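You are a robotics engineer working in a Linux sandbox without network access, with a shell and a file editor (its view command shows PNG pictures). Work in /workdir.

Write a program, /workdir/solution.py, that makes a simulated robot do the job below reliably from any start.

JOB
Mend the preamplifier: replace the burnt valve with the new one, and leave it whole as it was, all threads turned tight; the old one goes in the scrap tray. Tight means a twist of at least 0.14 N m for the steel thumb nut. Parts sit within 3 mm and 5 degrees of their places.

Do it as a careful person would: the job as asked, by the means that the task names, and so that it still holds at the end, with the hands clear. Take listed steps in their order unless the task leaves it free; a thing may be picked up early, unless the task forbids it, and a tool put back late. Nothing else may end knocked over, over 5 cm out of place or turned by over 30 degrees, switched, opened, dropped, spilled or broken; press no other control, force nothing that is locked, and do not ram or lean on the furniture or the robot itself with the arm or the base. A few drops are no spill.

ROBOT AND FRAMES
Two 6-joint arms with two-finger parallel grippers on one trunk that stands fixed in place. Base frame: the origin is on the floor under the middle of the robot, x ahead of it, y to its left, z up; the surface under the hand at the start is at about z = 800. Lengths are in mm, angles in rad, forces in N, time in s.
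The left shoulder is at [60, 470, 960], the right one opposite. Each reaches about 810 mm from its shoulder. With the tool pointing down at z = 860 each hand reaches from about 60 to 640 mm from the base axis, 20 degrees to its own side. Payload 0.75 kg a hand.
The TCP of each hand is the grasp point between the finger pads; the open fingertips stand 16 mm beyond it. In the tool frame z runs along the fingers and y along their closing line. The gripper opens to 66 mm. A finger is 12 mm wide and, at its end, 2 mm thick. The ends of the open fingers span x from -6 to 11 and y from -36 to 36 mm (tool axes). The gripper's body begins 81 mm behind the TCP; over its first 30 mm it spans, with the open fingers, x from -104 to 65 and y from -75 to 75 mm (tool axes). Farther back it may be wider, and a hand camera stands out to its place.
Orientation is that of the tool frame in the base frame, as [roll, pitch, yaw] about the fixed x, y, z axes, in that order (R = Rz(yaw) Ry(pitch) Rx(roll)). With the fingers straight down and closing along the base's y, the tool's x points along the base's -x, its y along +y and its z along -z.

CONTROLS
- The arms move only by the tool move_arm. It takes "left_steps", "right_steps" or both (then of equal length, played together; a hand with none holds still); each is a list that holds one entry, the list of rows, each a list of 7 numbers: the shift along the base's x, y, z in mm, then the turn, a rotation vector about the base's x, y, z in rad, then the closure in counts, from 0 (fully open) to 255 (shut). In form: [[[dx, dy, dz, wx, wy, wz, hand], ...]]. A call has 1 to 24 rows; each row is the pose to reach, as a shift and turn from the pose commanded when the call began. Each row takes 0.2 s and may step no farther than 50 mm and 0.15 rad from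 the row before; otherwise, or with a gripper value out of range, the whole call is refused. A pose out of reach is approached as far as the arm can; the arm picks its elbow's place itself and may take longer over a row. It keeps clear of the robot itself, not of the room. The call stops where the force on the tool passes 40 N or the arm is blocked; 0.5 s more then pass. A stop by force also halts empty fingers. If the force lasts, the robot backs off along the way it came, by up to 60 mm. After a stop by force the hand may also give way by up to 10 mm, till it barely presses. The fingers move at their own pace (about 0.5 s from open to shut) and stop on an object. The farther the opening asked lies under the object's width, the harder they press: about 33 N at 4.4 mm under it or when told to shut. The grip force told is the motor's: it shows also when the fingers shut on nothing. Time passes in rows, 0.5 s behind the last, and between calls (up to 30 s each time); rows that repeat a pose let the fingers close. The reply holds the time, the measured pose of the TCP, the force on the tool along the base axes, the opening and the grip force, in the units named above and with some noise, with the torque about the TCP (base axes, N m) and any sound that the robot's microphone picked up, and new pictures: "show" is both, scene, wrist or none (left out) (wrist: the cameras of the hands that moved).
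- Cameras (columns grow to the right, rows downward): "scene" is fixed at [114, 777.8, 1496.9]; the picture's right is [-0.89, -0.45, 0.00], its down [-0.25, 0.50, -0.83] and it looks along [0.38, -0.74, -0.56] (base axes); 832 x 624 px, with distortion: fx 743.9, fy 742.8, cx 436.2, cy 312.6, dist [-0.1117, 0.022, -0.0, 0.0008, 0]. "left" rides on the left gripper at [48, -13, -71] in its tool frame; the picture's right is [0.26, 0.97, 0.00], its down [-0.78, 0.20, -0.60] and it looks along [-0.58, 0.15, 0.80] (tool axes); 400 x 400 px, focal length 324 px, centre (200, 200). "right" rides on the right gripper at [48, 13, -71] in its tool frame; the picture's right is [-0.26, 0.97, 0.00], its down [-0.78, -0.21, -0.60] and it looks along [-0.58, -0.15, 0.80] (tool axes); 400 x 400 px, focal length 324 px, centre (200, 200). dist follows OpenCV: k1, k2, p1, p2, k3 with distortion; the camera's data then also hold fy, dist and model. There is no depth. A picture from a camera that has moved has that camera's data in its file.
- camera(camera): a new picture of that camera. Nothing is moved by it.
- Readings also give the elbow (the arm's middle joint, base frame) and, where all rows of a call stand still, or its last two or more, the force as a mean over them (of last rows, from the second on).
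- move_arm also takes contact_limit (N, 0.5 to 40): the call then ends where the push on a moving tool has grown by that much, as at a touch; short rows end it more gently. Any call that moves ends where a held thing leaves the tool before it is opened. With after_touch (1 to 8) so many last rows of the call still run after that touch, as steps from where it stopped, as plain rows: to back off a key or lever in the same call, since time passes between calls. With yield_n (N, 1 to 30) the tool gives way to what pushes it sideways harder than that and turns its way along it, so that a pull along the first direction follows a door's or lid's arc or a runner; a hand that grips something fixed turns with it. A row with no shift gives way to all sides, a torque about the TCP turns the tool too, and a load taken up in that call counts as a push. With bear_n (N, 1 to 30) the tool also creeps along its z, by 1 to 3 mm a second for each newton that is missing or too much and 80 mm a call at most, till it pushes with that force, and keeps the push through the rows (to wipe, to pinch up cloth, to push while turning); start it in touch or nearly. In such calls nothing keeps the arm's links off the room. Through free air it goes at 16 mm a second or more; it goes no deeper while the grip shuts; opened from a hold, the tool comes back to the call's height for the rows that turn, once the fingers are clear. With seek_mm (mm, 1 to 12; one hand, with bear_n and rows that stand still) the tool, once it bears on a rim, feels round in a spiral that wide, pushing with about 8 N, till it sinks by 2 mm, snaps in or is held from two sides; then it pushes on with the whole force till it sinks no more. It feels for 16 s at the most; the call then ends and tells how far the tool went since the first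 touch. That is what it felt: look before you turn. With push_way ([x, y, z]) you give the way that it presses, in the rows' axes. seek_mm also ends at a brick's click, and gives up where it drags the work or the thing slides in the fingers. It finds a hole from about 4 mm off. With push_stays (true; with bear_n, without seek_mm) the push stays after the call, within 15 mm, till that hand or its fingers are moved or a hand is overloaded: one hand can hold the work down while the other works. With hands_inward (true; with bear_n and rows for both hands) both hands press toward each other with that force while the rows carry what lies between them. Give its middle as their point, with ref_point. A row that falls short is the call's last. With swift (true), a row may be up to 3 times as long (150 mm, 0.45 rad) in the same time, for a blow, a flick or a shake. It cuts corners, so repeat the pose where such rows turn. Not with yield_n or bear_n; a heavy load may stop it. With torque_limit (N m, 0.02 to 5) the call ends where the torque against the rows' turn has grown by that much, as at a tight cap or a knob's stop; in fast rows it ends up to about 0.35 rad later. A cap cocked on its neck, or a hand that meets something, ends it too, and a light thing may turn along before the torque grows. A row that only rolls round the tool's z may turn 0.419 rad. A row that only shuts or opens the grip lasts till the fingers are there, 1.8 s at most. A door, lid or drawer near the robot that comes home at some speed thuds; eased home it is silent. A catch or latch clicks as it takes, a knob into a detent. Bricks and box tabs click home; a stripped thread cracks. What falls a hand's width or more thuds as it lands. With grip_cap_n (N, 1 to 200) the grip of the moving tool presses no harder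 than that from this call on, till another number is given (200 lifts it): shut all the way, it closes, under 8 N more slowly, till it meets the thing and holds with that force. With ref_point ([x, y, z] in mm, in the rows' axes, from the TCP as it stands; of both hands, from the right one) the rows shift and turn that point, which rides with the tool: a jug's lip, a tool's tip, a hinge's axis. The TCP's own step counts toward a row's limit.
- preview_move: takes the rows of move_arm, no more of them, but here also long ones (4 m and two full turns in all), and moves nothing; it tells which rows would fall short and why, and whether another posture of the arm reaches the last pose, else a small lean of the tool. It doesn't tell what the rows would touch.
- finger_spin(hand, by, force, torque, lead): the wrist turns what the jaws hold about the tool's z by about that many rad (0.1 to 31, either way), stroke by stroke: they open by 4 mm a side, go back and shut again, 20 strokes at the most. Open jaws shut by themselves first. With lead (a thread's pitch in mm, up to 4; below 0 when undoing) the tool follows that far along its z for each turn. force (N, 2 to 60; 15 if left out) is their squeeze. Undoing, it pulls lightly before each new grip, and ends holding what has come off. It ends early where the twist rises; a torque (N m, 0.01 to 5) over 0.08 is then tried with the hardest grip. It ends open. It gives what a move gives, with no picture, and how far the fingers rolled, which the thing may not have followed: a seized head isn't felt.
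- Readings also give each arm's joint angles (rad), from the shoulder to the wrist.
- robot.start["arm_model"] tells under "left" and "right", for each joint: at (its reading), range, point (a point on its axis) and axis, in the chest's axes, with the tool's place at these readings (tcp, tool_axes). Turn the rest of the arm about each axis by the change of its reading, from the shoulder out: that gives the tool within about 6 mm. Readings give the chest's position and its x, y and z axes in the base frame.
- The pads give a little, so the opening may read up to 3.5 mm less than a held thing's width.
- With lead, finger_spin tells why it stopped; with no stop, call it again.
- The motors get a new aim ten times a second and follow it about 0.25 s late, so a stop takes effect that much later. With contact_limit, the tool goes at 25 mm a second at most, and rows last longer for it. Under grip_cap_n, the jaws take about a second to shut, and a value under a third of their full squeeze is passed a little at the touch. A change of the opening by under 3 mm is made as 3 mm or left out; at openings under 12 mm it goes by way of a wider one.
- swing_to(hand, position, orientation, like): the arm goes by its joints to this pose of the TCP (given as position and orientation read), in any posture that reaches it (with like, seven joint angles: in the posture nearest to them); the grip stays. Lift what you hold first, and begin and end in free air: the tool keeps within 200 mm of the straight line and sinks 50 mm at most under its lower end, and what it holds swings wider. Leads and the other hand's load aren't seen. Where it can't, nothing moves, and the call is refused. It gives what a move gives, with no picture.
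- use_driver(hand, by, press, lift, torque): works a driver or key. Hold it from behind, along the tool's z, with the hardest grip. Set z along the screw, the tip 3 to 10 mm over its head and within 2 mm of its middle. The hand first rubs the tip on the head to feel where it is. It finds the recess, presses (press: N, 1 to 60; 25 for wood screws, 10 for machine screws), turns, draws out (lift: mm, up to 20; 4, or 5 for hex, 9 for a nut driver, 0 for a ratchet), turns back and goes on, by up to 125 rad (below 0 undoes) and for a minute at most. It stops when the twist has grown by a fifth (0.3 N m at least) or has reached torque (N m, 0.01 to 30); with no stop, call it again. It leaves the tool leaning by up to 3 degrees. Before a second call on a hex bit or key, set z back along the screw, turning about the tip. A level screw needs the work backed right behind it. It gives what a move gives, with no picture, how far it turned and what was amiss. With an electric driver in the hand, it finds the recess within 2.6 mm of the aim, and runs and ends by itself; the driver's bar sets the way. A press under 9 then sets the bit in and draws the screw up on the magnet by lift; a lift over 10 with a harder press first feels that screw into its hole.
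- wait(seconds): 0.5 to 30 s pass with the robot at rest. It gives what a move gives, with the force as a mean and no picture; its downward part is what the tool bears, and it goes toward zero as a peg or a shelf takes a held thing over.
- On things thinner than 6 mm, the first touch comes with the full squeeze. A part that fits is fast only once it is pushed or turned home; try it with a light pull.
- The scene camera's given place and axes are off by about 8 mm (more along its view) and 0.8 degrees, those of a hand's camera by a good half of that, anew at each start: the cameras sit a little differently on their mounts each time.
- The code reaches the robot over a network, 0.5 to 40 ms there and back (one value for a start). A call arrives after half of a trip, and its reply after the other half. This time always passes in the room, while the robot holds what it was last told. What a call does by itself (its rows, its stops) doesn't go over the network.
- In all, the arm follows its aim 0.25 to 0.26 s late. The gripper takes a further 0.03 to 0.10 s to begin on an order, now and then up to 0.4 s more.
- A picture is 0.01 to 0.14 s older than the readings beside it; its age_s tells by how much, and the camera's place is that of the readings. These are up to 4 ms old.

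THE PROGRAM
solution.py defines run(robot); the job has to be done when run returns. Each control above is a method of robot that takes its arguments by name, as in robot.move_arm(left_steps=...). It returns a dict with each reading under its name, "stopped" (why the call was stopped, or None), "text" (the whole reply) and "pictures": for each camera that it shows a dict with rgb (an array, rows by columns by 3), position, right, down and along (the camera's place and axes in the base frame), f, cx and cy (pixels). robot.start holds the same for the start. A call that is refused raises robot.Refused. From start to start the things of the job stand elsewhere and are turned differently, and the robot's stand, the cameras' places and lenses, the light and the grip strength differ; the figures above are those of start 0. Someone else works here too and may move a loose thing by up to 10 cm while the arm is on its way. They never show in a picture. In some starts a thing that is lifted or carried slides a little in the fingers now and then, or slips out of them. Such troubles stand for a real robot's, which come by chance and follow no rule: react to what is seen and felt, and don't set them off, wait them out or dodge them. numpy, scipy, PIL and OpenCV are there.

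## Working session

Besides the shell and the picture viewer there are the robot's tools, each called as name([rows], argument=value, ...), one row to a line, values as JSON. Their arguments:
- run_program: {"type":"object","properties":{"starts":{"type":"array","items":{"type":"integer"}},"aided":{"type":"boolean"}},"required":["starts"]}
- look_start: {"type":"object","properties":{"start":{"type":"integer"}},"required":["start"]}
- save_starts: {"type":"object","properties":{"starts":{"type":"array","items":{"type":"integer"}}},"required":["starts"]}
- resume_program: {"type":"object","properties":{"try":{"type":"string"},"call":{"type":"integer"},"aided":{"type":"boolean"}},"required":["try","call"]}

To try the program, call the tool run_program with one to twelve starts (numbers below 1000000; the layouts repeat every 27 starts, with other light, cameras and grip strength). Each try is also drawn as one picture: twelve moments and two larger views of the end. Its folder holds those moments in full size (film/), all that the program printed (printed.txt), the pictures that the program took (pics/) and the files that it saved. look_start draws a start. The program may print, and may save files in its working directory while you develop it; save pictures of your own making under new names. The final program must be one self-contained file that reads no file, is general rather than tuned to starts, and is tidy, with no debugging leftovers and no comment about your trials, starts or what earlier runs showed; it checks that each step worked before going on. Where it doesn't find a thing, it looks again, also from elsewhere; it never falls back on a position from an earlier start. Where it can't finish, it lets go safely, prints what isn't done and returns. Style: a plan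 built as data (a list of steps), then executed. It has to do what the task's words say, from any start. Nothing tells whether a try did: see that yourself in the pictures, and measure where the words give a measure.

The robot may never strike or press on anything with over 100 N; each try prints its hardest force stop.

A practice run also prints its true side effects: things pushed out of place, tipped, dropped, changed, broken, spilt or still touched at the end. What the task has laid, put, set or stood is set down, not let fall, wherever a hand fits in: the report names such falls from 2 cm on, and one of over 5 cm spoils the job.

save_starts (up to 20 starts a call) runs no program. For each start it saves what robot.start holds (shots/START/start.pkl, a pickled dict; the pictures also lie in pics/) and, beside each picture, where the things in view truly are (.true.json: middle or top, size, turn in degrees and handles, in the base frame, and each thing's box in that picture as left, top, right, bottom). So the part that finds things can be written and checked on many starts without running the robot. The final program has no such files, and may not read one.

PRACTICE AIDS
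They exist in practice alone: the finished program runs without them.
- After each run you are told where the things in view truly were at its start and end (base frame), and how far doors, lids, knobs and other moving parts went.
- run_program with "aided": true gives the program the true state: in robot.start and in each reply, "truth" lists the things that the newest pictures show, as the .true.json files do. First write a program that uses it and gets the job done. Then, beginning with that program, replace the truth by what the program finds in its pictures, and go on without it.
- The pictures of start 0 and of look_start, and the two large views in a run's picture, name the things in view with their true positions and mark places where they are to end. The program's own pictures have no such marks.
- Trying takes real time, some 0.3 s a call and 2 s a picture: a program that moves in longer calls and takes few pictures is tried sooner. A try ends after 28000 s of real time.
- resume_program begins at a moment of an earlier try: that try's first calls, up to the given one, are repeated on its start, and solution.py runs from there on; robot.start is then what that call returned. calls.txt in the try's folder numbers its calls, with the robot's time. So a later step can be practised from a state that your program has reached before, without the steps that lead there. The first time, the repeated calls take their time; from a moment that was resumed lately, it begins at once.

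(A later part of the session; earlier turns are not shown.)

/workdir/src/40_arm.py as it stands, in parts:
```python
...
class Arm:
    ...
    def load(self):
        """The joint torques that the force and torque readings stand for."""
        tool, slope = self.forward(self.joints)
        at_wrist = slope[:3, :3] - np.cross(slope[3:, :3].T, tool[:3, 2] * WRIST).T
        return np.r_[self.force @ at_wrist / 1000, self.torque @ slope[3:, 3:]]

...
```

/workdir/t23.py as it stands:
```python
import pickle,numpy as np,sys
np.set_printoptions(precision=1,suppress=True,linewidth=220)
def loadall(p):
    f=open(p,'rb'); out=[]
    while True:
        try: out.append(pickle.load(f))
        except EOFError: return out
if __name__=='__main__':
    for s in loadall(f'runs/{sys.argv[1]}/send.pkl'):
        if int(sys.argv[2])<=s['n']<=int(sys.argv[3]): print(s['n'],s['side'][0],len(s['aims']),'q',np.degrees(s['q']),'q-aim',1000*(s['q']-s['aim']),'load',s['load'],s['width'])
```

```bash
cd /workdir; sed -n 1,420p src/50_job.py
```

```text
# ---------------------------------------------------------------- the job

YAWS = np.arange(-180, 180, 15) * DEG
TILTS = np.array([0, 2, 4, 6, 8, 10, 13, 16, 20, 25]) * DEG
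LAY_TILT = 42 * DEG
SPOTS = [(-100, 190), (-100, 250), (-100, 310), (-105, 10), (-105, -35), (-105, 130), (-100, -110)]
GUARD_SPOTS = [(20, 250), (45, 255)]
RELAY_SPOTS = [(-100, -110), (-100, -145), (-105, -45), (-105, -10)]
SEARCH = [(0, 0)] + [0.55 * np.sqrt(k) * np.array([np.cos(2.4 * k), np.sin(2.4 * k)]) for k in range(18)]
THREAD, LEAD = 4.8, 0.8 / (2 * np.pi)   # a nut's travel, and its rise per rad
TIGHT = 0.26    # N m as read; the reading may be 0.1 too high


def holding(kind, tilt=0.0):
    """A part's pose in the tool frame when it stands upright and the hand is tilted."""
    return PINCH @ DOWNWARD @ pose(rotation=turned((0, tilt, 0))) @ upright(z=-kind.pinch)


def outline_points(thing):
    return np.vstack([thing.shape.edges_from(np.array([50, 0, 150.0]))[::3, :3], (0, 0, 0), (0, 0, thing.kind.height)])


class Job:
    def __init__(self, robot):
        self.left, self.right = self.arms = [Arm(robot, "left"), Arm(robot, "right")]
        self.things = things_of_the_job()
        self.busy = list(self.arms)     # arms that are not at rest

    # Keeping clear.

    def clearances(self, points, besides=None):
        """How near the points come to the board and to each solid on it."""
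        gaps = [thing.shape.gaps(moved(inv(thing.place), points)) for thing in self.things.values()
                if thing is not besides and thing.state not in ("held", "scrapped")]
        return np.concatenate(gaps + [[points[:, 2].min() - BOARD]])

    def best_pose(self, arm, thing, places, hold):
        """Of these places for the thing, the one with most room for the hand; None if none will do."""
        hand, choices = hand_points(thing.kind.opening), []
        for place in places:
            tool = place @ inv(hold)
            if arm.reaches(raised(tool, thing.kind.draw / 2)):
                gaps = self.clearances(moved(tool, hand), thing)
                cost = (np.maximum(14 - gaps, 0) ** 2).sum() + 8 * arm.joints_for(tool)[5] ** 2
                if gaps.min() > 1:
                    choices.append((cost, place))
        return min(choices, key=lambda choice: choice[0])[1] if choices else None

    def best_turn(self, arm, thing, place, hold):
        """The place, turned as suits the hand if the thing is round. Threads need the wrist mid-range."""
        if not thing.kind.round:
            return self.best_pose(arm, thing, [place], hold)
        threading = thing.kind.fixing == "thread" and norm(place[:3, 3] - thing.seat[:3, 3]) < 10
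        yaws = [arm.bearing(place[:3, 3])] if threading else YAWS
        return self.best_pose(arm, thing, [upright(*place[:3, 3], yaw) for yaw in yaws], hold)

    def choose_grip(self, thing, places, arms=None, tilts=TILTS):
        """An arm and a hold that serve at all these places, the hand as upright as can be."""
        for tilt in tilts:
            for arm in arms or self.arms:
                hold = holding(thing.kind, tilt)
                if all(self.best_turn(arm, thing, place, hold) is not None for place in places):
                    return arm, hold
        return None, None

    def travel(self, arm, goal, opening=None):
        """Up, across and down to the goal, no higher than it takes to clear everything."""
        for other in self.busy:
            if other is not arm:
                self.rest(other)
        self.busy = [arm]
        self.cross(arm, goal, opening)

    def cross(self, arm, goal, opening=None):
        start, points = arm.tool(), hand_points(66)
        if norm(between(goal, start)[:2]) < 8 and norm(between(goal, start)[3:]) < 0.2:
            return arm.go(goal, opening)
        if arm.held:
            points = np.vstack([points, moved(arm.hold, outline_points(arm.held))])
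        for height in np.arange(min(start[2, 3], goal[2, 3], 1130), 1140, 12):
            over = [raised(tool, max(height - tool[2, 3], 0)) for tool in (start, goal)]
            path = arm.line(*over)
            if self.clearances(np.vstack([moved(arm.tool(joints), points) for joints in path])).min() > 20:
                break
        if height > start[2, 3] + 3:
            up = arm.line(start, over[0])
            path = up + up[-1:] + path
        if height > goal[2, 3] + 3:
            path = path + path[-1:] + arm.line(over[1], goal)
        return arm.follow(path, opening)

    def rest(self, arm):
        self.cross(arm, arm.base @ upright(300, 440 * arm.sign, 1130) @ DOWNWARD)

    # Finding things.

    def assembly(self):
        shape = Shape()
        for thing in self.things.values():
            if thing.state == "mounted":
                shape.include(thing.shape, thing.place)
        return shape

    def viewpoint(self, arm, target, distance, yaw):
        """A pose from which the target is seen in a part of the picture that the hand leaves free."""
        in_view = moved(arm.mount, distance * np.array((-0.34, -0.35, 1) if arm.held else (0, -0.3, 1)))
        return arm.within_reach(upright(*target, yaw) @ DOWNWARD @ pose(-in_view), np.array(target, float))

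    def look(self, arm, wide=False):
        """Take a picture and correct the arm by what it shows of the amplifier."""
        view = arm.picture()
        fingers = view.hidden.copy()
        if arm.held:
            view.hide(arm.mount, moved(arm.hold, outline_points(arm.held)), 8)
        shape = self.assembly()
        in_view = Outline(view, shape, arm.camera()).count
        if (wide or in_view > 60) and not arm.sight(view, shape, wide) and (wide or in_view > 200):
            arm.loosen(4, 1.5 * DEG)
            if not arm.sight(view, shape, wide=True):
                raise Mishap("the amplifier is not where it was")
        view.hidden = fingers
        return view

    def find_amplifier(self, arm):
        """Search from high up, at one station after another, until the amplifier is recognised."""
        for station in (None, (280, 200), (280, 0), (380, 300), (380, 100), (200, 350)):
            if station:
                arm.go(arm.base @ upright(*station, 1130) @ DOWNWARD)
            view = arm.picture()
            for place in blue_patches(view, inv(arm.base) @ arm.camera()):
                before, arm.base = arm.base, inv(place)
                if arm.sight(view, self.assembly(), wide=True):
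                    return
                arm.base = before
        raise Mishap("the amplifier is nowhere to be seen")

    def survey(self, arm):
        """See anew where the amplifier is; if it has moved, the loose things have stayed behind."""
        self.travel(arm, self.viewpoint(arm, (10, 40 * min(arm.sign, 0), 880), 260, arm.bearing(np.zeros(3)) / 3))
        before = arm.base
        arm.loosen(3, DEG)
        try:
            self.look(arm, wide=True)
        except Mishap:
            arm.loosen(15, 3 * DEG)
            self.find_amplifier(arm)
        shift = arm.base @ inv(before)
        for thing in self.things.values():
            if thing.state in ("loose", "lost"):
                thing.place = upright(*(shift @ thing.place)[:2, 3], thing.place[2, 3], heading((shift @ thing.place)[:, 0]))
        for other in self.arms:
            if other is not arm:
                other.base = shift @ other.base
                other.loosen(1.5, 0.5 * DEG)

    def find_tray(self, arm):
        tray = self.things.get("tray")
        targets = [tuple(tray.place[:2, 3])] if tray else []
        targets += [(0, -230), (-60, -300), (80, -220), (0, -380), (-80, -150)]
        for _ in range(8):
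            target = (*targets.pop(0), BOARD + 20)
            self.travel(arm, self.viewpoint(arm, target, 300, arm.bearing(target) / 2))
            place, whole = red_tray(self.look(arm), arm.camera())
            if whole:
                self.things["tray"] = Thing("tray", tray_shape(), place)
                return self.things["tray"]
            if place is not None and norm(place[:2, 3] - target[:2]) > 20:
                targets.insert(0, tuple(place[:2, 3]))
            if not targets:
                break
        raise Mishap("the scrap tray is nowhere to be seen")

    def spot(self, arm, view, thing, span=24):
        """Correct a loose thing's place by the view; False if it is not seen about there."""
        sigmas = (8, 8, 1.5, 0.3 * DEG, 0.3 * DEG, (0.1 if thing.kind.round else 5) * DEG)
        fit = fit_thing(view, thing.shape, arm.camera(), thing.place, sigmas, span)
        if fit.support > 0.35:
            thing.place = upright(*fit.frame[:3, 3], heading(fit.frame[:, 0]))
        return fit.support > 0.35

    def check_hold(self, arm, view):
        """See that the held thing is still there, and whether it has slid between the fingers."""
        thing = arm.held
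        if not arm.grips(thing):
            raise Mishap(f"the {thing.name} is no longer in the hand")
        pinch = upright(z=thing.kind.pinch)
        fast, slid = fit_slide(view, Shape().include(thing.shape, inv(pinch)), arm.mount, arm.hold @ pinch)
        fit = slid if slid.support > fast.support + 0.2 else fast
        if fit.support > 0.5:
            arm.hold = fit.frame @ inv(pinch)

    # Handling.

    def take(self, arm, thing, hold):
        """Come down round the thing with open fingers, looking twice on the way."""
        kind, planned = thing.kind, thing.place
        yaw = heading(self.best_turn(arm, thing, thing.place, hold)[:, 0])

        def grip_pose():
            return (upright(*thing.place[:3, 3], yaw) if kind.round else thing.place) @ inv(hold)

        clear = kind.height - kind.pinch + 14
        for rise, opening in ((clear + 35, 66), (clear, kind.opening)):
            self.travel(arm, raised(grip_pose(), rise), opening)
            view = self.look(arm)
            if thing.state == "loose" and not self.spot(arm, view, thing):
                thing.state = "lost"
                raise Mishap(f"the {thing.name} is not where it was")
        if norm(between(thing.place, planned)[:3]) > 15:
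            raise Mishap(f"the {thing.name} has been moved")
        arm.trim(raised(grip_pose(), clear), tolerance=1.2, tries=2)
        arm.go(raised(grip_pose(), 3))
        arm.trim(grip_pose(), tolerance=0.5 if kind.fixing == "plug" else 0.7,
                 yaw_tolerance=(3 if kind.round else 0.5) * DEG)
        arm.relax()

    def shut(self, arm, thing):
        """Grip the thing, and note how it lies in the hand."""
        arm.grip(0)
        if not arm.grips(thing):
            raise Mishap(f"the fingers missed the {thing.name}")
        arm.hold = inv(arm.tool()) @ upright(*thing.place[:3, 3], heading(-arm.tool()[:, 0]))
        if thing.kind.fixing != "plug":     # the pads centre a flat part and set it square
            x, _, z = moved(arm.hold, (0, 0, thing.kind.pinch))
            swing = turned((0, -np.arctan2(arm.hold[0, 2], -arm.hold[2, 2]), 0))
            arm.hold = pose((x, 0, z), swing) @ DOWNWARD @ upright(z=-thing.kind.pinch)

    def lift(self, arm, thing):
        arm.held, thing.state = thing, "held"
        now = arm.tool() @ arm.hold
        arm.go(raised(arm.tool(), max(thing.place[2, 3] + thing.kind.draw + 10 - now[2, 3], 10)))
        if not arm.grips(thing):
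            raise Mishap(f"the {thing.name} did not come along")

    def release(self, arm, thing, place, state):
        """Open the fingers without a jerk and rise clear of the thing."""
        arm.relax()
        arm.grip(thing.kind.opening)
        arm.held, thing.place, thing.state = None, place, state
        arm.go(raised(arm.tool(), thing.kind.height - thing.kind.pinch + 20))

    def free_spot(self, arm, thing, spots):
        """The first of the spots on the board where the held thing and the hand have room."""
        for spot in spots:
            place = upright(*spot, BOARD, heading(thing.seat[:, 0]))
            if self.clearances(moved(place, outline_points(thing)), thing)[:-1].min() > 22:
                place = self.best_turn(arm, thing, place, arm.hold)
                if place is not None:
                    return place
        raise Mishap(f"there is no room for the {thing.name}")

    def set_down(self, arm, thing, spots):
        place = self.free_spot(arm, thing, spots)
        self.travel(arm, raised(place, 16) @ inv(arm.hold))
        self.check_hold(arm, self.look(arm))
        arm.go(raised(place, 5) @ inv(arm.hold))
        arm.trim(raised(place, 4) @ inv(arm.hold), arm.hold, tolerance=1, tries=2)
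        arm.go(raised(place, -3) @ inv(arm.hold))
        x, y = (arm.tool() @ arm.hold)[:2, 3]
        self.release(arm, thing, upright(x, y, BOARD, heading(place[:, 0])), "loose")
        if not self.spot(arm, self.look(arm), thing):
            thing.state = "lost"
            raise Mishap(f"the {thing.name} does not stand where it was put")

    @staticmethod
    def swing_of(hold):
        """Half a stroke on a nut; a hand that has to lean makes shorter ones."""
        return np.pi / 2 if (inv(PINCH) @ hold)[2, 2] < -np.cos(5 * DEG) else np.pi / 3

    def regrip(self, arm, nut, hold, angle, with_look):
        """Open, turn the wrist to that angle and centre the pads on the nut."""
        stopped = arm.roll(angle - arm.sign * arm.joints[5], NUT.opening)
        if stopped:
            raise Mishap(stopped)
        if with_look:
            arm.loosen(0.7, 0.2 * DEG)
            self.look(arm)
        square = upright(*nut.place[:3, 3], arm.bearing(nut.place[:3, 3])) @ inv(hold)
        goal = square @ PINCH @ upright(yaw=-angle) @ inv(PINCH)
        arm.trim(goal, tolerance=1.1, yaw_tolerance=1, tries=6)
        if norm(between(goal @ PINCH, arm.tool() @ PINCH)[:3]) > 3.5:
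            raise Mishap(f"the fingers do not get round the {nut.name}")

    def work_nut(self, arm, nut, angle, **options):
        """Grip the nut and turn it; returns whether the twist stopped the turn."""
        before = arm.joints[5]
        stopped = arm.roll(angle, 0, **options)
        if stopped and "torque" not in stopped:
            raise Mishap(stopped)
        if not arm.grips(nut):
            raise Mishap(f"the fingers lost the {nut.name}")
        rise = nut.place[2, 3] - nut.seat[2, 3] + arm.sign * (arm.joints[5] - before) * LEAD
        nut.place = raised(nut.seat, np.clip(rise, 0, THREAD))
        return bool(stopped)

    def unscrew(self, arm, nut, hold):
        """Stroke by stroke, until a light pull lifts the nut off its stud."""
        swing = self.swing_of(hold)
        for stroke in range(int(12 * np.pi / swing)):
            self.regrip(arm, nut, hold, -swing, stroke % 4 == 2)
            self.work_nut(arm, nut, 2 * swing)
            if nut.place[2, 3] > nut.seat[2, 3] + THREAD - 0.1:
                self.shut(arm, nut)
                if self.comes_up(arm):
                    return
        raise Mishap(f"the {nut.name} does not come off")

    def comes_up(self, arm):
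        """Whether what is gripped follows a light pull."""
        slack, height = arm.slack_aim(), arm.tool()[2, 3]
        for force in range(8, 20, 2):
            arm.pull(slack, force)
            if arm.lifting() > 9.5:
                break
            if arm.tool()[2, 3] > height + 7:
                return True
        arm.pull(slack, 0)
        return False

    def unplug(self, arm, thing):
        """Pull straight up, harder and harder, until the part comes out of its socket."""
        slack, height = arm.slack_aim(), arm.tool()[2, 3]
        for force in range(8, 44, 2):
            arm.pull(slack, force)
            if arm.heard("pop") or arm.tool()[2, 3] > height + 8 and arm.lifting() < 9:
                return
        arm.pull(slack, 0)
        raise Mishap(f"the {thing.name} does not come out")

    def remove(self, arm, thing, hold):
        """Take a part off the amplifier, or a loose one off the board."""
        fixing = thing.kind.fixing if thing.state == "mounted" else None
        self.take(arm, thing, hold)
        if fixing == "thread":
            self.unscrew(arm, thing, hold)
        else:
            self.shut(arm, thing)
        if fixing == "plug":
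            self.unplug(arm, thing)
        for other in self.arms if fixing else ():
            other.loosen(1, 0.4 * DEG)
        self.lift(arm, thing)

    def hover(self, arm, thing):
        """Bring the held part just over the mouth of its seat; returns the seat, turned to suit the hand."""
        kind, seat = thing.kind, self.best_turn(arm, thing, thing.seat, arm.hold)
        if seat is None:
            raise Mishap(f"the {thing.name} sits badly in the hand")
        for rise in (45, 16):
            self.travel(arm, raised(seat, kind.draw + rise) @ inv(arm.hold))
            self.check_hold(arm, self.look(arm))
        if kind.draw > kind.mouth + 10:
            arm.trim(raised(seat, kind.draw + 8) @ inv(arm.hold), arm.hold)
        arm.go(raised(seat, kind.mouth + 7) @ inv(arm.hold))
        return seat

    def enter(self, arm, thing):
        """Touch down on the seat, further and further from its middle, until the part sinks in."""
        kind, seat = thing.kind, self.hover(arm, thing)
        for x, y in SEARCH:
            mouth = pose((x, y, kind.mouth)) @ seat
            arm.trim(mouth @ inv(arm.hold), arm.hold, 0.55, 4, (3 if kind.round else 0.3) * DEG, 6)
            arm.land(self.height_over(arm, mouth) + 2)
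            arm.pull(arm.slack_aim(), -9)
            if self.height_over(arm, mouth) < -kind.sink:
                return
            arm.go(raised(mouth, 6) @ inv(arm.hold))
        raise Mishap(f"the {thing.name} does not go onto its seat")

    @staticmethod
    def height_over(arm, place):
        return (arm.tool() @ arm.hold)[2, 3] - place[2, 3]

    def push_home(self, arm, forces, travel):
        """Push straight down, harder and harder; True once a snap is heard."""
        slack, height = arm.slack_aim(), arm.tool()[2, 3]
        for force in forces:
            if arm.heard("snap") or arm.tool()[2, 3] < height - travel:
                break
            arm.pull(slack, -force)
        return arm.heard("snap")

    def press_on_top(self, thing):
        """Press a part home with the fingertips; they bear more that way than the pads' friction does."""
        arm, hold = self.choose_grip(thing, [thing.place])
        place = self.best_turn(arm, thing, thing.place, hold)
        touch = raised(place, thing.kind.crown - thing.kind.pinch + 7) @ inv(hold)
        self.travel(arm, raised(touch, 25), 0.63 * thing.kind.width)
        self.look(arm)
        arm.go(raised(touch, 8))
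        arm.trim(touch, above=4)
        arm.land(arm.tool()[2, 3] - touch[2, 3] + 2)
        snapped = self.push_home(arm, range(10, 40, 3), 10)
        arm.relax()
        arm.go(raised(touch, 30))
        return snapped

    def settle(self, arm, thing, height):
        """Let a part down on its studs, to that height over its seat."""
        for _ in range(4):
            if self.height_over(arm, thing.seat) > height + 1:
                arm.pull(arm.slack_aim(), -9)
        if self.height_over(arm, thing.seat) > height + 2.5:
            raise Mishap(f"the {thing.name} catches on the way down")

    def screw_down(self, arm, nut, hold):
        """Run the nut down with a grip too light to strip the thread, until the twist rises."""
        swing = self.swing_of(hold)
        for stroke in range(int(12 * np.pi / swing)):
            self.regrip(arm, nut, hold, swing, stroke % 4 == 2)
            if self.work_nut(arm, nut, -2 * swing, torque_limit=0.14, grip_cap_n=20) or arm.twist() > 0.2:
                return
        raise Mishap(f"the {nut.name} does not run down its thread")

    def tighten(self, arm, nut, hold):
        """Take a fresh grip and turn by small steps until the nut resists enough."""
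        self.regrip(arm, nut, hold, 0, True)
        arm.send([arm.aim], 0, grip_cap_n=200)
        for _ in range(30):
            self.work_nut(arm, nut, -0.012)
```

```bash
cd /workdir; sed -n 421,900p src/50_job.py; cat devrun.py
```

```text
            if arm.twist() > TIGHT:
                return
        raise Mishap(f"the {nut.name} does not get tight")

    # The steps of the plan. Each starts from the state that things are in, so it can be repeated.

    def find_work(self, amplifier):
        for arm in self.arms:
            arm.fit_mount()
        self.right.go(self.right.base @ upright(300, -440, 1130) @ DOWNWARD)
        self.busy = [self.left]
        self.find_amplifier(self.left)
        for distance, yaw in ((270, 10), (210, -70), (200, 60)):
            self.travel(self.left, self.viewpoint(self.left, (10, 0, 880), distance, yaw * DEG))
            self.look(self.left, wide=True)
        self.right.base = self.left.base
        for distance, yaw in ((300, 20), (240, 80)):
            self.travel(self.right, self.viewpoint(self.right, (0, -50, 880), distance, yaw * DEG))
            self.look(self.right, wide=True)
        self.find_tray(self.right)

    def holder_of(self, thing):
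        return next((arm for arm in self.arms if arm.held is thing), None)

    def fetch(self, thing, goals, arms=None):
        """Have the thing in a hand that can also take it to the goals; returns that arm."""
        arm = self.holder_of(thing)
        if thing.state == "lost":
            raise Mishap(f"the {thing.name} is nowhere to be seen")
        if arm is None:
            arm, hold = self.choose_grip(thing, [thing.place, *goals], arms)
            if arm is None:
                raise Mishap(f"no hand can get at the {thing.name}")
            self.remove(arm, thing, hold)
        return arm

    def take_off(self, part):
        if part.state != "loose":
            self.set_down(self.fetch(part, []), part, GUARD_SPOTS if part.kind is GUARD else SPOTS)

    def scrap(self, valve):
        if valve.state == "mounted" or self.left.held is valve:
            arm = self.fetch(valve, [])
            if arm is self.left:
                self.set_down(arm, valve, RELAY_SPOTS)
        arm = self.fetch(valve, [], [self.right])
        tray = self.find_tray(arm)
        places = [upright(*tray.place[:2, 3], BOARD + 9, yaw) @ pose(rotation=turned((0, tilt, 0)))
                  for yaw in YAWS for tilt in (-LAY_TILT, LAY_TILT)]
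        places = [pose((*-22 * unit(place[:2, 2]), 0)) @ place for place in places]
        place = self.best_pose(arm, valve, places, arm.hold)
        if place is None:
            raise Mishap("the hand has no room over the tray")
        self.travel(arm, raised(place, 35) @ inv(arm.hold))
        arm.go(place @ inv(arm.hold))
        self.release(arm, valve, place, "scrapped")
        self.find_tray(arm)

    def put_on(self, part):
        fixing = part.kind.fixing
        if part.state != "mounted":
            arm = self.fetch(part, [part.seat])
            self.enter(arm, part)
            if fixing == "plug":
                snapped = self.push_home(arm, range(10, 24, 2), self.height_over(arm, part.seat) + 2)
            else:
                self.settle(arm, part, THREAD if fixing == "thread" else 0)
            hold, arm.held, part.state = arm.hold, None, "mounted"
            part.place = raised(part.seat, THREAD if fixing == "thread" else 0)
            if fixing == "thread":
                self.work_nut(arm, part, -self.swing_of(hold))
        else:
            arm, hold = self.choose_grip(part, [part.place])
            self.take(arm, part, hold)
        if fixing == "thread":
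            self.screw_down(arm, part, hold)
            self.tighten(arm, part, hold)
        self.release(arm, part, part.seat, "mounted")
        if fixing == "plug" and not snapped and not self.press_on_top(part):
            raise Mishap(f"the {part.name} does not snap in")
        for other in self.arms:
            other.loosen(1, 0.4 * DEG)

    def inspect(self, amplifier):
        self.travel(self.left, self.viewpoint(self.left, (0, 0, 900), 230, 0))
        self.look(self.left)
        self.rest(self.left)

    # When something goes wrong.

    def back_off(self, arm):
        """Let go of anything that is not being carried, and rise clear of the work."""
        arm.relax()
        if arm.held and not arm.grips(arm.held):
            arm.held.state, arm.held = "lost", None
        if not arm.held:
            arm.send([arm.aim], min(max(arm.opening, arm.width + 12), 66), grip_cap_n=200)
        arm.go(raised(arm.tool(), np.clip(1030 - arm.tool()[2, 3], 0, 80)))

    def attempt(self, action, name):
        """Carry out one step of the plan, beginning it anew after a mishap."""
        for count in range(ATTEMPTS):
            try:
                if count and "tray" in self.things:
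                    self.back_off(self.busy[0])
                    self.survey(self.busy[0])
                getattr(self, action)(self.things[name])
                return True
            except Mishap as mishap:
                print(f"{action} {name}: {mishap}")
        return False

    def give_up(self):
        """Set down whatever is carried and get the hands clear."""
        for arm in self.busy:
            try:
                self.back_off(arm)
                if arm.held:
                    self.set_down(arm, arm.held, GUARD_SPOTS if arm.held.kind is GUARD else SPOTS + RELAY_SPOTS)
                self.rest(arm)
            except Mishap as mishap:
                print(f"Could not tidy up: {mishap}")


def run(robot):
    job = Job(robot)
    for index, (action, name) in enumerate(PLAN):
        if not job.attempt(action, name):
            job.give_up()
            print("Not done:", ", ".join(f"{action} {name}" for action, name in PLAN[index:]))
            return
    print("The preamplifier is mended.")
"""Dev harness: traces the job, saves overlays and per-step states."""
import sys,pickle,os,time,traceback
import numpy as np,cv2
import mend as M
np.set_printoptions(precision=1,suppress=True,linewidth=220)
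def six(d): return np.round(d*[1,1,1,57.3,57.3,57.3],1)
class Proxy:
    def __init__(s,robot,n=0): s._r=robot; s.n=n; s.start=robot.start; s.Refused=robot.Refused; s.last=robot.start; s.truth={}; s.pics=0
    def __getattr__(s,k):
        f=getattr(s._r,k)
        def g(**kw):
            s.n+=1; r=f(**kw); s.last={**s.last,**{k:v for k,v in r.items() if k!='pictures' or v}}
            if 'truth' in r and r.get('pictures'): s.truth=r['truth']
            for l in r['text'].split('\n'):
                if l.startswith(('heard','stopped')): log('   !',l[:170])
            return r
        return g
LOG=open('trace.txt','w'); P=None; JOB=None; LAST=[]
def log(*a):
    print(f"{P.n if P else 0:4d} {P.last['time_s'] if P else 0:5.0f}",*a,file=LOG,flush=True)
def overlay(view,shape,cam,tag):
    im=cv2.resize((255*(np.clip(np.exp(view.tone)-25,0,255)[...,::-1]/255.)**.65).astype(np.uint8),None,fx=2,fy=2,interpolation=cv2.INTER_CUBIC)
    o=M.Outline(view,shape,cam)
    if o.count:
        off,w=o.offsets(2)
        for p,d,ww in zip(o.pixels,off,w): cv2.circle(im,tuple(np.round(p*32-8).astype(int)),16,(0,255,0) if ww>0 and abs(d)<1 else (0,0,255),-1,cv2.LINE_AA,4)
    os.makedirs('ov',exist_ok=True); cv2.imwrite(f'ov/{P.n:04d}_{tag}.jpg',im,[1,85])
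def tr(name):
    """True pose of the named thing relative to the chassis' socket (aided runs)."""
    T=P.truth if isinstance(P.truth,list) else P.truth.get('things',[])
    key={'left nut':'steel thumb nut','right nut':'steel thumb nut','guard':'valve guard','can':'screening can','tray':'scrap tray'}.get(name,name)
    return [(t['centre'],t['yaw'],t['tilt']) for t in T if t['name']==key and 'centre' in t]
def held_error(arm):
    """True middle of the held thing less its estimate, in the amplifier's frame; and its true tilt."""
    T=tr(arm.held.name); C=tr('tall valve')
    if not T: return None
    if len(C)==2: ORIGIN[:]=[M.upright(*np.mean([c[0][:2] for c in C],0),0,np.radians(C[0][1]+90))]
    if not ORIGIN: return None
    k=arm.held.kind; est=M.moved(arm.tool()@arm.hold,(0,0,{14:7,17:8,60:30,53:26.5}[k.height]))
    t=min(T,key=lambda t:M.norm(M.moved(M.inv(ORIGIN[0]),t[0])-est)); return M.moved(M.inv(ORIGIN[0]),t[0])-est,t[2]
ORIGIN=[]
def wrap(cls,name,after):
    f=getattr(cls,name)
    def g(*a,**k):
        pre=after(None,a,k,True); r=f(*a,**k); after(r,a,k,False,pre); return r
    setattr(cls,name,g)
def hooks():
    def sight(r,a,k,first,pre=None):
        if first: return a[0].tool()
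        r=LAST[0]; log('  sight',a[0].side,round(r.support,2),r.count,six(M.between(a[0].tool(),pre)),'at',a[0].tool()[:3,3]); overlay(a[1],a[2],r.frame,'amp')
        pickle.dump(dict(n=P.n,side=a[0].side,cam=a[0].camera(),fit=r,hidden=np.packbits(a[1].hidden),pic=P.last['pictures'][a[0].side],mounted=[t.name for t in JOB.things.values() if t.state=='mounted']),open(f'ov/{P.n:04d}.amp','wb'))
    wrap(M.Arm,'sight',sight)
    def camera(r,a,k,first,pre=None):
        if not first: LAST[:]=[r]
    wrap(M,'fit_camera',camera)
    def slide(r,a,k,first,pre=None):
        if first: return
        arm=JOB.busy[0]; foot=M.upright(z=-arm.held.kind.pinch)
        log('  slide',*[f'{f.support:.2f} {f.count} {six(M.between(M.inv(a[3])@f.frame@foot,foot))}' for f in r],'err',held_error(arm)); overlay(a[0],a[1],M.inv(r[1].frame)@a[2],'slide')
        pickle.dump(dict(n=P.n,mount=a[2],guess=a[3],name=arm.held.name,width=float(arm.width),pic=P.last['pictures'][arm.side],hidden=np.packbits(a[0].hidden),truth=P.truth,tool=arm.tool()),open(f'ov/{P.n:04d}.slide','wb'))
    wrap(M,'fit_slide',slide)
    def thing(r,a,k,first,pre=None):
        if first: return
        d=M.between(M.inv(a[3])@r.frame,np.eye(4)); log('  thing',round(r.support,2),r.count,six(d)); overlay(a[0],a[1],M.inv(r.frame)@a[2],'thing')
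        pickle.dump((P.n,a[2],a[3],r.frame,JOB.busy[0].side,float(JOB.busy[0].width),JOB.busy[0].mount,JOB.busy[0].held is not None,len(a[1].edges),P.last['pictures'],P.truth),open(f'ov/{P.n:04d}.pkl','wb'))
    wrap(M,'fit_thing',thing)
    def trim(r,a,k,first,pre=None):
        pt=a[2] if len(a)>2 else M.PINCH; e=six(M.between(a[0].tool()@pt,a[1]@pt))
        if first: return e,P.n
        if P.n>pre[1] and k.get('yaw_tolerance')!=1: log('  trim',pre[0],'->',e,P.n-pre[1],r)
    wrap(M.Arm,'trim',trim)
    def follow(r,a,k,first,pre=None):
        if first: return a[0].aim.copy(),a[0].joints.copy()
        arm=a[0]; pickle.dump(dict(n=P.n,side=arm.side,path=np.array(a[1]),aim0=pre[0],q0=pre[1],aim=arm.aim,q=arm.joints,load=arm.load(),held=arm.held and arm.held.name),open('follow.pkl','ab'))
    wrap(M.Arm,'follow',follow)
    def send(r,a,k,first,pre=None):
        if first: return a[0].aim.copy(),a[0].joints.copy()
        arm=a[0]; pickle.dump(dict(n=P.n,side=arm.side,aims=np.array(a[1]),aim0=pre[0],q0=pre[1],aim=arm.aim,q=arm.joints,load=arm.load(),stop=r,width=float(arm.width),t=P.last['time_s']),open('send.pkl','ab'))
    wrap(M.Arm,'send',send)
    def pull(r,a,k,first,pre=None):
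        if not first: log('  pull',a[2],(a[0].tool()@M.PINCH)[:3,3],a[0].force,a[0].width,'lifting',round(a[0].lifting(),1))
    wrap(M.Arm,'pull',pull)
    def roll(r,a,k,first,pre=None):
        if not first and a[2]==0: log('  roll',round(a[1],3),'STOP' if r else '',(a[0].tool()@M.PINCH)[:3,3],a[0].force,'twist',round(a[0].twist(),2),a[0].width,'q6',round(a[0].joints[5],3))
    wrap(M.Arm,'roll',roll)
    def land(r,a,k,first,pre=None):
        if not first: log('  land',round(a[1],1),six(M.between(a[0].tool()@a[0].hold,a[0].held.seat))[:3] if a[0].held else '',a[0].force)
    wrap(M.Arm,'land',land)
    def mount(r,a,k,first,pre=None):
        if first: return a[0].mount
        log('  mount',six(M.between(a[0].mount,pre)))
    wrap(M.Arm,'fit_mount',mount)
    for n in 'take shut lift release set_down unscrew unplug hover enter settle screw_down tighten'.split():
        def step(r,a,k,first,pre=None,n=n):
            arm,t=a[1],a[2]
            if not first: log(' ',n,t.name,arm.side,'pinch',(arm.tool()@M.PINCH)[:3,3],'yaw',round(M.heading(-arm.tool()[:,0])*57.3),'tilt',round(np.degrees(np.arccos(-(arm.tool()@M.PINCH)[2,2]))),arm.force,arm.width,tr(t.name) if n in('set_down','take') else '')
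        wrap(M.Job,n,step)
    def tray(r,a,k,first,pre=None):
        if not first: log('  tray',r[1],None if r[0] is None else (r[0][:3,3],round(M.heading(r[0][:,0])*57.3)),tr('tray'))
    wrap(M,'red_tray',tray)
    init=M.Mishap.__init__
    def mishap(s,*a): init(s,*a); log('MISHAP',*a)
    M.Mishap.__init__=mishap
def save(job,index):
    for a in job.arms: a.robot=None
    keep=[a.reply for a in job.arms]
    for a in job.arms: a.reply={'text':'','stopped':None}
    pickle.dump((P.n,index,job),open(f'state_{index}.pkl','wb'))
    for a,k in zip(job.arms,keep): a.robot=P; a.reply=k
def run(robot,resume=None,until=99,script=None,attempts=3):
    global P,JOB
    hooks(); index=0
    if resume:
        n,index,job=pickle.load(open(f'/workdir/runs/{resume[0]}/state_{resume[1]}.pkl','rb')); P=Proxy(robot,n)
        for a in job.arms:
            a.robot=P
        for t in job.things.values():
            if t.kind: t.kind=M.things_of_the_job()[t.name].kind; t.shape=t.kind.shape
        job.things['amplifier'].shape=M.chassis_shape()
    else: P=Proxy(robot); job=M.Job(P)
    JOB=job; M.ATTEMPTS=attempts; t0=time.time()
    try:
        if script: script(job); index=until=-1
        for i in range(index,min(until,len(M.PLAN))):
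            save(job,i); log('STEP',i,*M.PLAN[i])
            if not job.attempt(*M.PLAN[i]):
                print('NOT DONE',M.PLAN[i]); job.give_up(); break
        else: save(job,99); print('DONE')
    except Exception: print(traceback.format_exc()[-200:]); log(traceback.format_exc())
    print('calls',P.n,'time',P.last['time_s'],'real',round(time.time()-t0))
```

```bash
cd /workdir; cat ed.py build.sh dev_solution.py; ls runs | tail -20; cat ba.py
```

```text
def sub(p,a,b):
    import glob
    p=glob.glob(f'/workdir/src/{p}*.py')[0] if p.isdigit() else p
    s=open(p).read(); assert s.count(a)==1,(p,a,s.count(a)); open(p,'w').write(s.replace(a,b))
def block(p,start,end,new):
    """Replace from the line holding `start` up to (not including) `end`."""
    import glob
    p=glob.glob(f'/workdir/src/{p}*.py')[0]; s=open(p).read(); assert s.count(start)==1,(start,s.count(start))
    i=s.index(start); j=s.index(end,i+len(start)) if end else len(s); open(p,'w').write(s[:i]+new+s[j:])
#!/bin/bash
cd /workdir && cat src/[0-9]*.py > mend.py && python3 -m py_compile mend.py
import sys; sys.path.insert(0,'/workdir')
def run(robot):
    import devrun
    devrun.run(robot,attempts=2)
024_start0
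024_start13
024_start18
024_start19
024_start24
024_start6
025_start19
026_start19
027_start19
028_start19
029_start0
029_start19
029_start24
029_start6
030_start13
030_start19
030_start24
030_start6
031_start13
032_start19
import numpy as np,cv2
from mend import *
def adjust(views,make,p0,sig,camsig=(.4,.4,.4,.002,.002,.002),reaches=(4,3,3,2,2,2,1.5),quiet=False):
    """views: (View, camera in shape frame). make(p)->Shape with a fixed number of edges."""
    names=list(p0); p=np.array([p0[k] for k in names],float); s=np.array([sig.get(k,sig['*']) for k in names]); cams=[c.copy() for v,c in views]; n=len(p)
    mk=lambda q:make(dict(zip(names,q)))
    for reach in reaches:
        H=np.diag(1/s**2); g=(np.array([p0[k] for k in names])-p)/s**2; keep=[]; sup=[]
        sh=mk(p); shs=[mk(p+.01*e) for e in np.eye(n)]
        for (v,c0),c in zip(views,cams):
            o=Outline(v,sh,c)
            if o.count<8: keep.append(None); continue
            E=sh.edges_from(c[:3,3])[:,:3]; idx=np.array([np.argmin(norm(E-q,axis=1)) for q in o.points])
            off,w=o.offsets(reach); A=o.sensitivity()
            B=np.stack([((v.project(c,t.edges_from(c[:3,3])[idx,:3])-o.pixels)*o.normals).sum(1)/.01 for t in shs],1)
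            tr=w/(1+(off/(.4*reach))**2)**2; P=np.diag(1/np.array(camsig)**2); 
            AA=A.T@(tr[:,None]*A)+P; AB=A.T@(tr[:,None]*B); ga=A.T@(tr*off)-P@between(c,c0)
            H+=B.T@(tr[:,None]*B)-AB.T@solve(AA,AB); g+=B.T@(tr*off)-AB.T@solve(AA,ga); keep.append((AA,AB,ga)); sup.append(np.mean(w*(abs(off)<1)))
        d=solve(H,g); p=p+d
        cams=[c if k is None else nudged(c,solve(k[0],k[2]-k[1]@d)) for c,k in zip(cams,keep)]
    sd=np.sqrt(np.diag(inv(H)))
    if not quiet: print({k:(round(float(a),2),round(float(b),2)) for k,a,b in zip(names,p,sd)}); print('support',np.round(sup,2))
    return dict(zip(names,p)),cams
def draw(v,sh,c,centre,r,size=320):
    im=(255*(np.clip(np.exp(v.tone)-25,0,255)[...,::-1]/255.)**.75).astype(np.uint8); q=v.project(c,np.array(centre,float)).astype(int)
    im=cv2.copyMakeBorder(im,200,200,200,200,0); im=cv2.resize(im[q[1]+200-r:q[1]+200+r,q[0]+200-r:q[0]+200+r],(size,size),interpolation=cv2.INTER_LANCZOS4)
    o=Outline(v,sh,c)
    if o.count:
        off,w=o.offsets(2)
        for p,d,ww in zip(o.pixels,off,w): cv2.circle(im,tuple(np.round((p-q+r)*size/2/r*16-8).astype(int)),18,(0,255,0) if ww>0 and abs(d)<1 else (0,0,255),-1,cv2.LINE_AA,4)
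    return im
def sheet(ims,cols,out='v/a.png'):
    while len(ims)%cols: ims.append(ims[0]*0)
    cv2.imwrite(out,np.vstack([np.hstack(ims[i:i+cols]) for i in range(0,len(ims),cols)]))
```

View /workdir/start0/pics/000_scene.png

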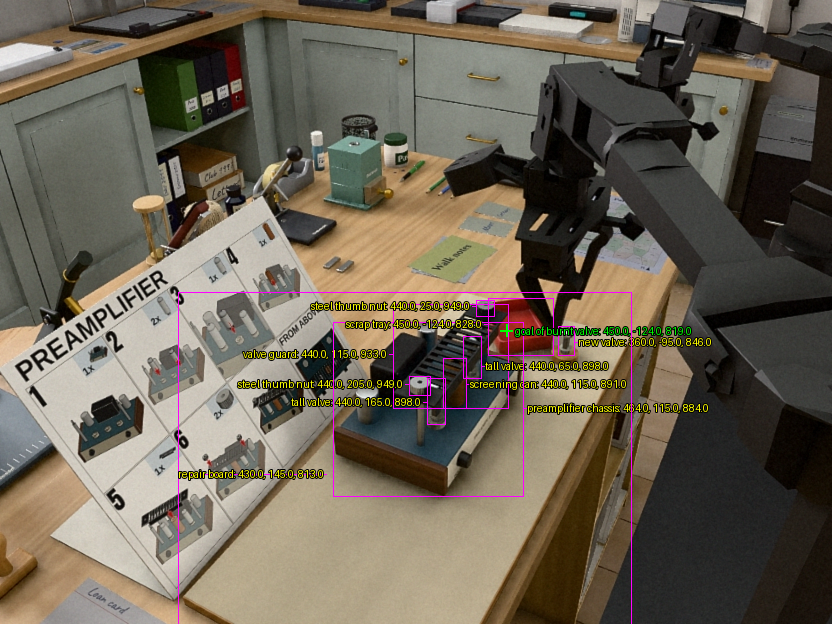

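```bash
cd /workdir; grep -E "slide|MISHAP|STEP|shut|heard" runs/030_start24/trace.txt | cut -c1-230
```

```text
   0     0 STEP 0 find_work amplifier
  31    58 STEP 1 take_off left nut
  88   163   shut left nut left pinch [  1.1  92.9 958.5] yaw 68 tilt 1 [-10.4   5.2  -0.1] 19.5 
  96   174   shut left nut left pinch [  1.1  92.7 958.4] yaw 68 tilt 1 [-2.3  1.6  0.2] 19.5 
 103   185   slide 0.15 53 [0.1 0.1 0.1 0.  0.  0. ] 0.73 50 [ 0.5 -0.1  1.7  0.  -0.6  0. ] [([392.0, 403.0, 838.0], 37.0, 1), ([490.0, 126.0, 949.0], -90.0, 0)] est [401.2 410.8 829.6]
 109   191 STEP 2 take_off right nut
 157   282   shut right nut left pinch [  1.7 -88.1 959.4] yaw 52 tilt 2 [11.1 -8.2  5.4] 19.6 
 165   294   shut right nut left pinch [  0.8 -87.7 966.1] yaw 50 tilt 3 [-1.6  1.3 -5.3] 19.5 
 171   305   slide 0.08 61 [ 0. -0.  0.  0.  0.  0.] 0.91 53 [ 0.5  0.   5.3 -0.  -0.3 -0. ] [([391.0, 404.0, 822.0], 37.0, 0), ([390.0, 464.0, 842.0], 22.0, 2)] est [398.8 472.1 829.3]
 177   312 STEP 3 take_off guard
 188   328   shut guard left pinch [ -0.4   0.2 936.2] yaw -90 tilt 0 [-6.8  4.7 -0.3] 51.1 
 192   336   slide 0.18 195 [ 0.2  0.1  0.2  0.1 -0.2  0.1] 0.91 194 [-1.6  0.1 -2.2  0.1 -0.3 -0. ] [([512.0, 463.0, 837.0], -91.0, 1)] est [520.9 471.4 829.3]
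 199   344 STEP 4 take_off can
 209   357    ! heard: pop
 209   357   shut can left pinch [  0.5   0.4 906.8] yaw -60 tilt 0 [ 5.1 -3.2  2.3] 27.1 
 217   371   slide 0.18 79 [-0.1  0.1 -0.1  0.  -0.  -0. ] 0.68 80 [-3.3  0.4 -0.   0.1  3.4  0. ] [([390.0, 523.0, 859.0], -17.0, 4)] est [399.6 531.8 828.4]
 225   380 STEP 5 scrap burnt valve
 238   397   shut burnt valve left pinch [ -0.4   1.  896.2] yaw -60 tilt 0 [ 2.2 -1.7  1.8] 19.0 
 242   401    ! heard: pop
 245   408   slide 0.37 45 [-0.2  0.2 -0.2  0.  -0.  -0. ] 0.63 47 [-1.6  0.1 -0.   0.   1.4  0. ] [([384.0, 106.0, 855.0], -91.0, 3)] est [401.2 109.5 827.5]
 266   438   shut burnt valve right pinch [ -94.9 -108.   848.2] yaw 59 tilt 25 [ 0.2 -1.1  0. ] 19.0 
 276   455 STEP 6 put_on new valve
 290   476   shut new valve left pinch [ -75.5 -212.8  844.3] yaw -60 tilt 2 [-13.3  18.9   1.1] 19.0 
 294   484   slide 0.38 74 [-0.1  0.  -0.2  0.  -0.1 -0. ] 0.31 74 [ 2.6  0.  -2.6 -0.  -5.  -0. ] [([490.0, 216.0, 940.0], 91.0, 0)] est [504.4 222.8 910.4]
 296   486   slide 0.39 73 [-0.2 -0.1 -0.3 -0.  -0.   0. ] 0.35 74 [ 1.4  0.2 -2.4 -0.  -3.9 -0. ] [([487.0, 216.0, 911.0], 90.0, 0)] est [501.5 222.9 882. ]
 307   499    ! heard: snap
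 310   503 STEP 7 put_on can
 322   520   shut can left pinch [-98.5 311.8 861.6] yaw 15 tilt 0 [-3.9 -1.3  0.9] 26.9 
 326   528   slide 0.25 77 [-0.3  0.1 -0.   0.1  0.2 -0. ] 0.63 82 [-0.2  0.5 -2.5  0.2 -0.2 -0. ] [([488.0, 217.0, 992.0], -94.0, 0)] est [501.8 223.6 963.4]
 328   530   slide 0.78 82 [-0.1  0.2  0.   0.1  0.1  0. ] 0.78 82 [-0.2  0.1  0.1  0.1  0.2  0. ] [([486.0, 216.0, 956.0], -94.0, 1)] est [499.8 223.4 925.3]
```

```bash
cd /workdir; cat t46.py; cat t43.py; cat t27.py | head -40; ls runs/030_start24 runs/030_start24/ov | head -40
```

```text
from t43 import *
ims=[]
for a in sys.argv[1:]:
    run,n=a.split(':'); d,v,k,sh=load(f'runs/{run}/ov/{int(n):04d}.slide')
    im=(255*(d['pic']['rgb'][...,::-1]/255.)**.7).astype(np.uint8); q=v.project(inv(d['guess'])@d['mount'],np.zeros(3)).astype(int)
    im=cv2.resize(im[q[1]-80:q[1]+130,q[0]-70:q[0]+60],None,fx=2.4,fy=2.4,interpolation=cv2.INTER_LANCZOS4); ims.append(im)
sheet(ims,4)
import pickle,glob,sys,time
from ba import *
np.set_printoptions(precision=1,suppress=True,linewidth=220)
TH=things_of_the_job()
def load(f):
    d=pickle.load(open(f,'rb')); v=View(d['pic']); v.hidden=np.unpackbits(d['hidden']).reshape(400,400); k=TH[d['name']].kind
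    return d,v,k,Shape().include(k.shape,upright(z=-k.pinch))
if __name__=='__main__':
  ims=[]
  for a in sys.argv[1:]:
    run,ns=a.split(':')
    for n in ns.split(','):
        d,v,k,sh=load(f'runs/{run}/ov/{int(n):04d}.slide')
        ims.append(draw(v,sh,inv(d['guess'])@d['mount'],(0,0,0),80,300))
  sheet(ims,4)
import pickle,sys,glob,numpy as np
np.set_printoptions(precision=1,suppress=True,linewidth=220)
for f in sorted(glob.glob(f'runs/{sys.argv[1]}/ov/*.pkl')):
    n,cam,guess,fr,side,w,mount,held,ne,pics,truth=pickle.load(open(f,'rb'))
    if int(sys.argv[2])<=n<=int(sys.argv[3]):
        T=truth if isinstance(truth,list) else truth['things']
        print(n,held,[(t['name'][:9],t['centre'],t['yaw'],t['tilt']) for t in T if any(k in t['name'] for k in sys.argv[4:]) and 'centre' in t])
runs/030_start24:
calls.txt
film
film.png
follow.pkl
ov
pics
printed.txt
send.pkl
solution.py
state_0.pkl
state_1.pkl
state_2.pkl
state_3.pkl
state_4.pkl
state_5.pkl
state_6.pkl
state_7.pkl
trace.txt

runs/030_start24/ov:
0014.amp
0014_amp.jpg
0016.amp
0016_amp.jpg
0018.amp
0018_amp.jpg
0021.amp
0021_amp.jpg
0025.amp
0025_amp.jpg
0027.amp
0027_amp.jpg
0029.amp
0029_amp.jpg
0034.amp
0034_amp.jpg
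0036.amp
0036_amp.jpg
0050.amp
```

```bash
cd /workdir; ls runs/0{29,30}_*/ov/*.slide | wc -l; python3 - <<'E'
import pickle,glob
for f in sorted(glob.glob('runs/0[23]*/ov/*.slide')):
    d=pickle.load(open(f,'rb'))
    if 'valve' in d['name']: print(f,d['name'],end=' | ')
E
cat t44.py t45.py
```

```text
87
runs/029_start0/ov/0305.slide burnt valve | runs/029_start0/ov/0353.slide new valve | runs/029_start0/ov/0355.slide new valve | runs/029_start24/ov/0279.slide burnt valve | runs/029_start24/ov/0339.slide new valve | runs/029_start24/ov/0341.slide new valve | runs/029_start6/ov/0280.slide burnt valve | runs/029_start6/ov/0333.slide new valve | runs/029_start6/ov/0335.slide new valve | runs/030_start13/ov/0284.slide burnt valve | runs/030_start13/ov/0341.slide new valve | runs/030_start13/ov/0343.slide new valve | runs/030_start13/ov/0471.slide new valve | runs/030_start13/ov/0473.slide new valve | runs/030_start19/ov/0240.slide burnt valve | runs/030_start19/ov/0287.slide new valve | runs/030_start19/ov/0289.slide new valve | runs/030_start19/ov/0408.slide new valve | runs/030_start19/ov/0410.slide new valve | runs/030_start19/ov/0537.slide new valve | runs/030_start24/ov/0245.slide burnt valve | runs/030_start24/ov/0294.slide new valve | runs/030_start24/ov/0296.slide new valve | runs/030_start6/ov/0254.slide burnt valve | runs/030_start6/ov/0301.slide new valve | runs/030_start6/ov/0303.slide new valve | runs/031_start13/ov/0339.slide new valve | runs/031_start13/ov/0341.slide new valve | runs/031_start13/ov/0351.slide new valve | runs/031_start13/ov/0360.slide new valve | runs/031_start13/ov/0370.slide new valve | runs/031_start13/ov/0381.slide new valve | runs/031_start13/ov/0390.slide new valve | runs/031_start13/ov/0400.slide new valve | runs/031_start13/ov/0416.slide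 new valve | runs/031_start13/ov/0427.slide new valve | runs/032_start19/ov/0287.slide new valve | runs/032_start19/ov/0289.slide new valve | runs/032_start19/ov/0297.slide new valve | runs/032_start19/ov/0307.slide new valve | runs/032_start19/ov/0323.slide new valve | runs/032_start19/ov/0332.slide new valve | runs/032_start19/ov/0341.slide new valve | runs/032_start19/ov/0351.slide new valve | runs/032_start19/ov/0359.slide new valve | runs/032_start19/ov/0370.slide new valve | from t43 import *
import pickle
for run in sys.argv[1:]:
  st=pickle.load(open(f'runs/{run}/state_1.pkl','rb'))[2]
  for f in sorted(glob.glob(f'runs/{run}/ov/*.slide')):
    d,v,k,sh=load(f); m=d['mount']; v0=View(d['pic'])
    ff=align(lambda at:[finger_outline(v0,at,d['width'])],m,inv(spread([1.5]*3,[.001]*3)),(5,4,3,2,2),m)
    fit=fit_thing(v,sh,m,d['guess'],(.7,.8,.8,1*DEG,1*DEG,(.1 if k.round else .5)*DEG),6)
    foot=upright(z=-k.pinch)
    print(run[4:],d['n'],d['name'][:9].ljust(9),'L' if m[1,3]<0 else 'R','fing',round(ff.support,2),between(ff.frame,m)[:3],'dmount',between(m,st.arms[int(m[1,3]>0)].mount)[:3],'fit',round(fit.support,2),between(inv(d['guess'])@fit.frame,np.eye(4))*[1,1,1,57.3,57.3,57.3],'y',fit.frame[1,3].round(1))
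from t23 import loadall
from mend import *
import pickle,sys
np.set_printoptions(precision=1,suppress=True,linewidth=220)
def test(run,side,qd=(.02,.05),qb=1.5,q0=.1,R=(1,3,3,2,3,3),pb=3,show=False):
    arm=pickle.load(open(f'runs/{run}/state_0.pkl','rb'))[2].arms[side=='right']
    S=[s for s in loadall(f'runs/{run}/send.pkl') if s['side']==side]
    aim=S[0]['aim0'].copy(); b=np.zeros(6); P=spread([3]*3,[.01]*3,[pb/1000]*6); out=[]
    for s in S:
        felt=s['q']-arm.sag_and_play(s['q'])[0]-COMPLIANCE*s['load']
        if s['stop']:
            aim=felt; P[:6]=0; P[:,:6]=0; P[:6,:6]=spread([3]*3,[.01]*3); continue
        d=between(arm.forward(s['aims'][-1])[0],arm.forward(s['aim0'])[0])
        new=arm.inverse(nudged(arm.forward(aim-b)[0],d))+b
        trav=np.abs(new-aim)[:5].sum(); aim=new
        tool,J=arm.forward(aim-b); T=np.eye(6); T[3:,3:]=tool[:3,:3]
        H=np.c_[solve(J,T),np.eye(6)]
        P=P+spread([qd[0]]*3,[qd[1]/1000]*3,[0]*6)+spread([0]*6,[qb/1000]*6)*trav+spread([0]*6,[q0/1000]*6)
        e=felt-aim; N=np.diag((np.array(R)/1000)**2+(.25*COMPLIANCE*s['load'])**2)
        K=P@H.T@inv(H@P@H.T+N); x=K@e; P=P-K@H@P
        aim=aim+H@x; b=b+x[6:]
        kind=1 if abs(s['aims'][-1][5]-s['aim0'][5])>1 and trav<.2 else 2 if trav>.2 else 0
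        out.append(np.r_[kind,1000*e,1000*(felt-s['aims'][-1]),1000*b,s['n']])
    return np.array(out)
rms=lambda a:np.sqrt((a**2).mean(0))
if __name__=='__main__':
  for run,side in (('029_start0','left'),('029_start6','left'),('029_start6','right'),('029_start24','left'),('029_start19','left')):
    o=test(run,side)
    for k in range(3): print(run,side,['small','roll','big'][k],(o[:,0]==k).sum(),'KF',rms(o[o[:,0]==k,1:7]),'old',rms(o[o[:,0]==k,7:13]))
    print('   bias',o[:,13:19].mean(0),o[:,13:19].std(0))
```

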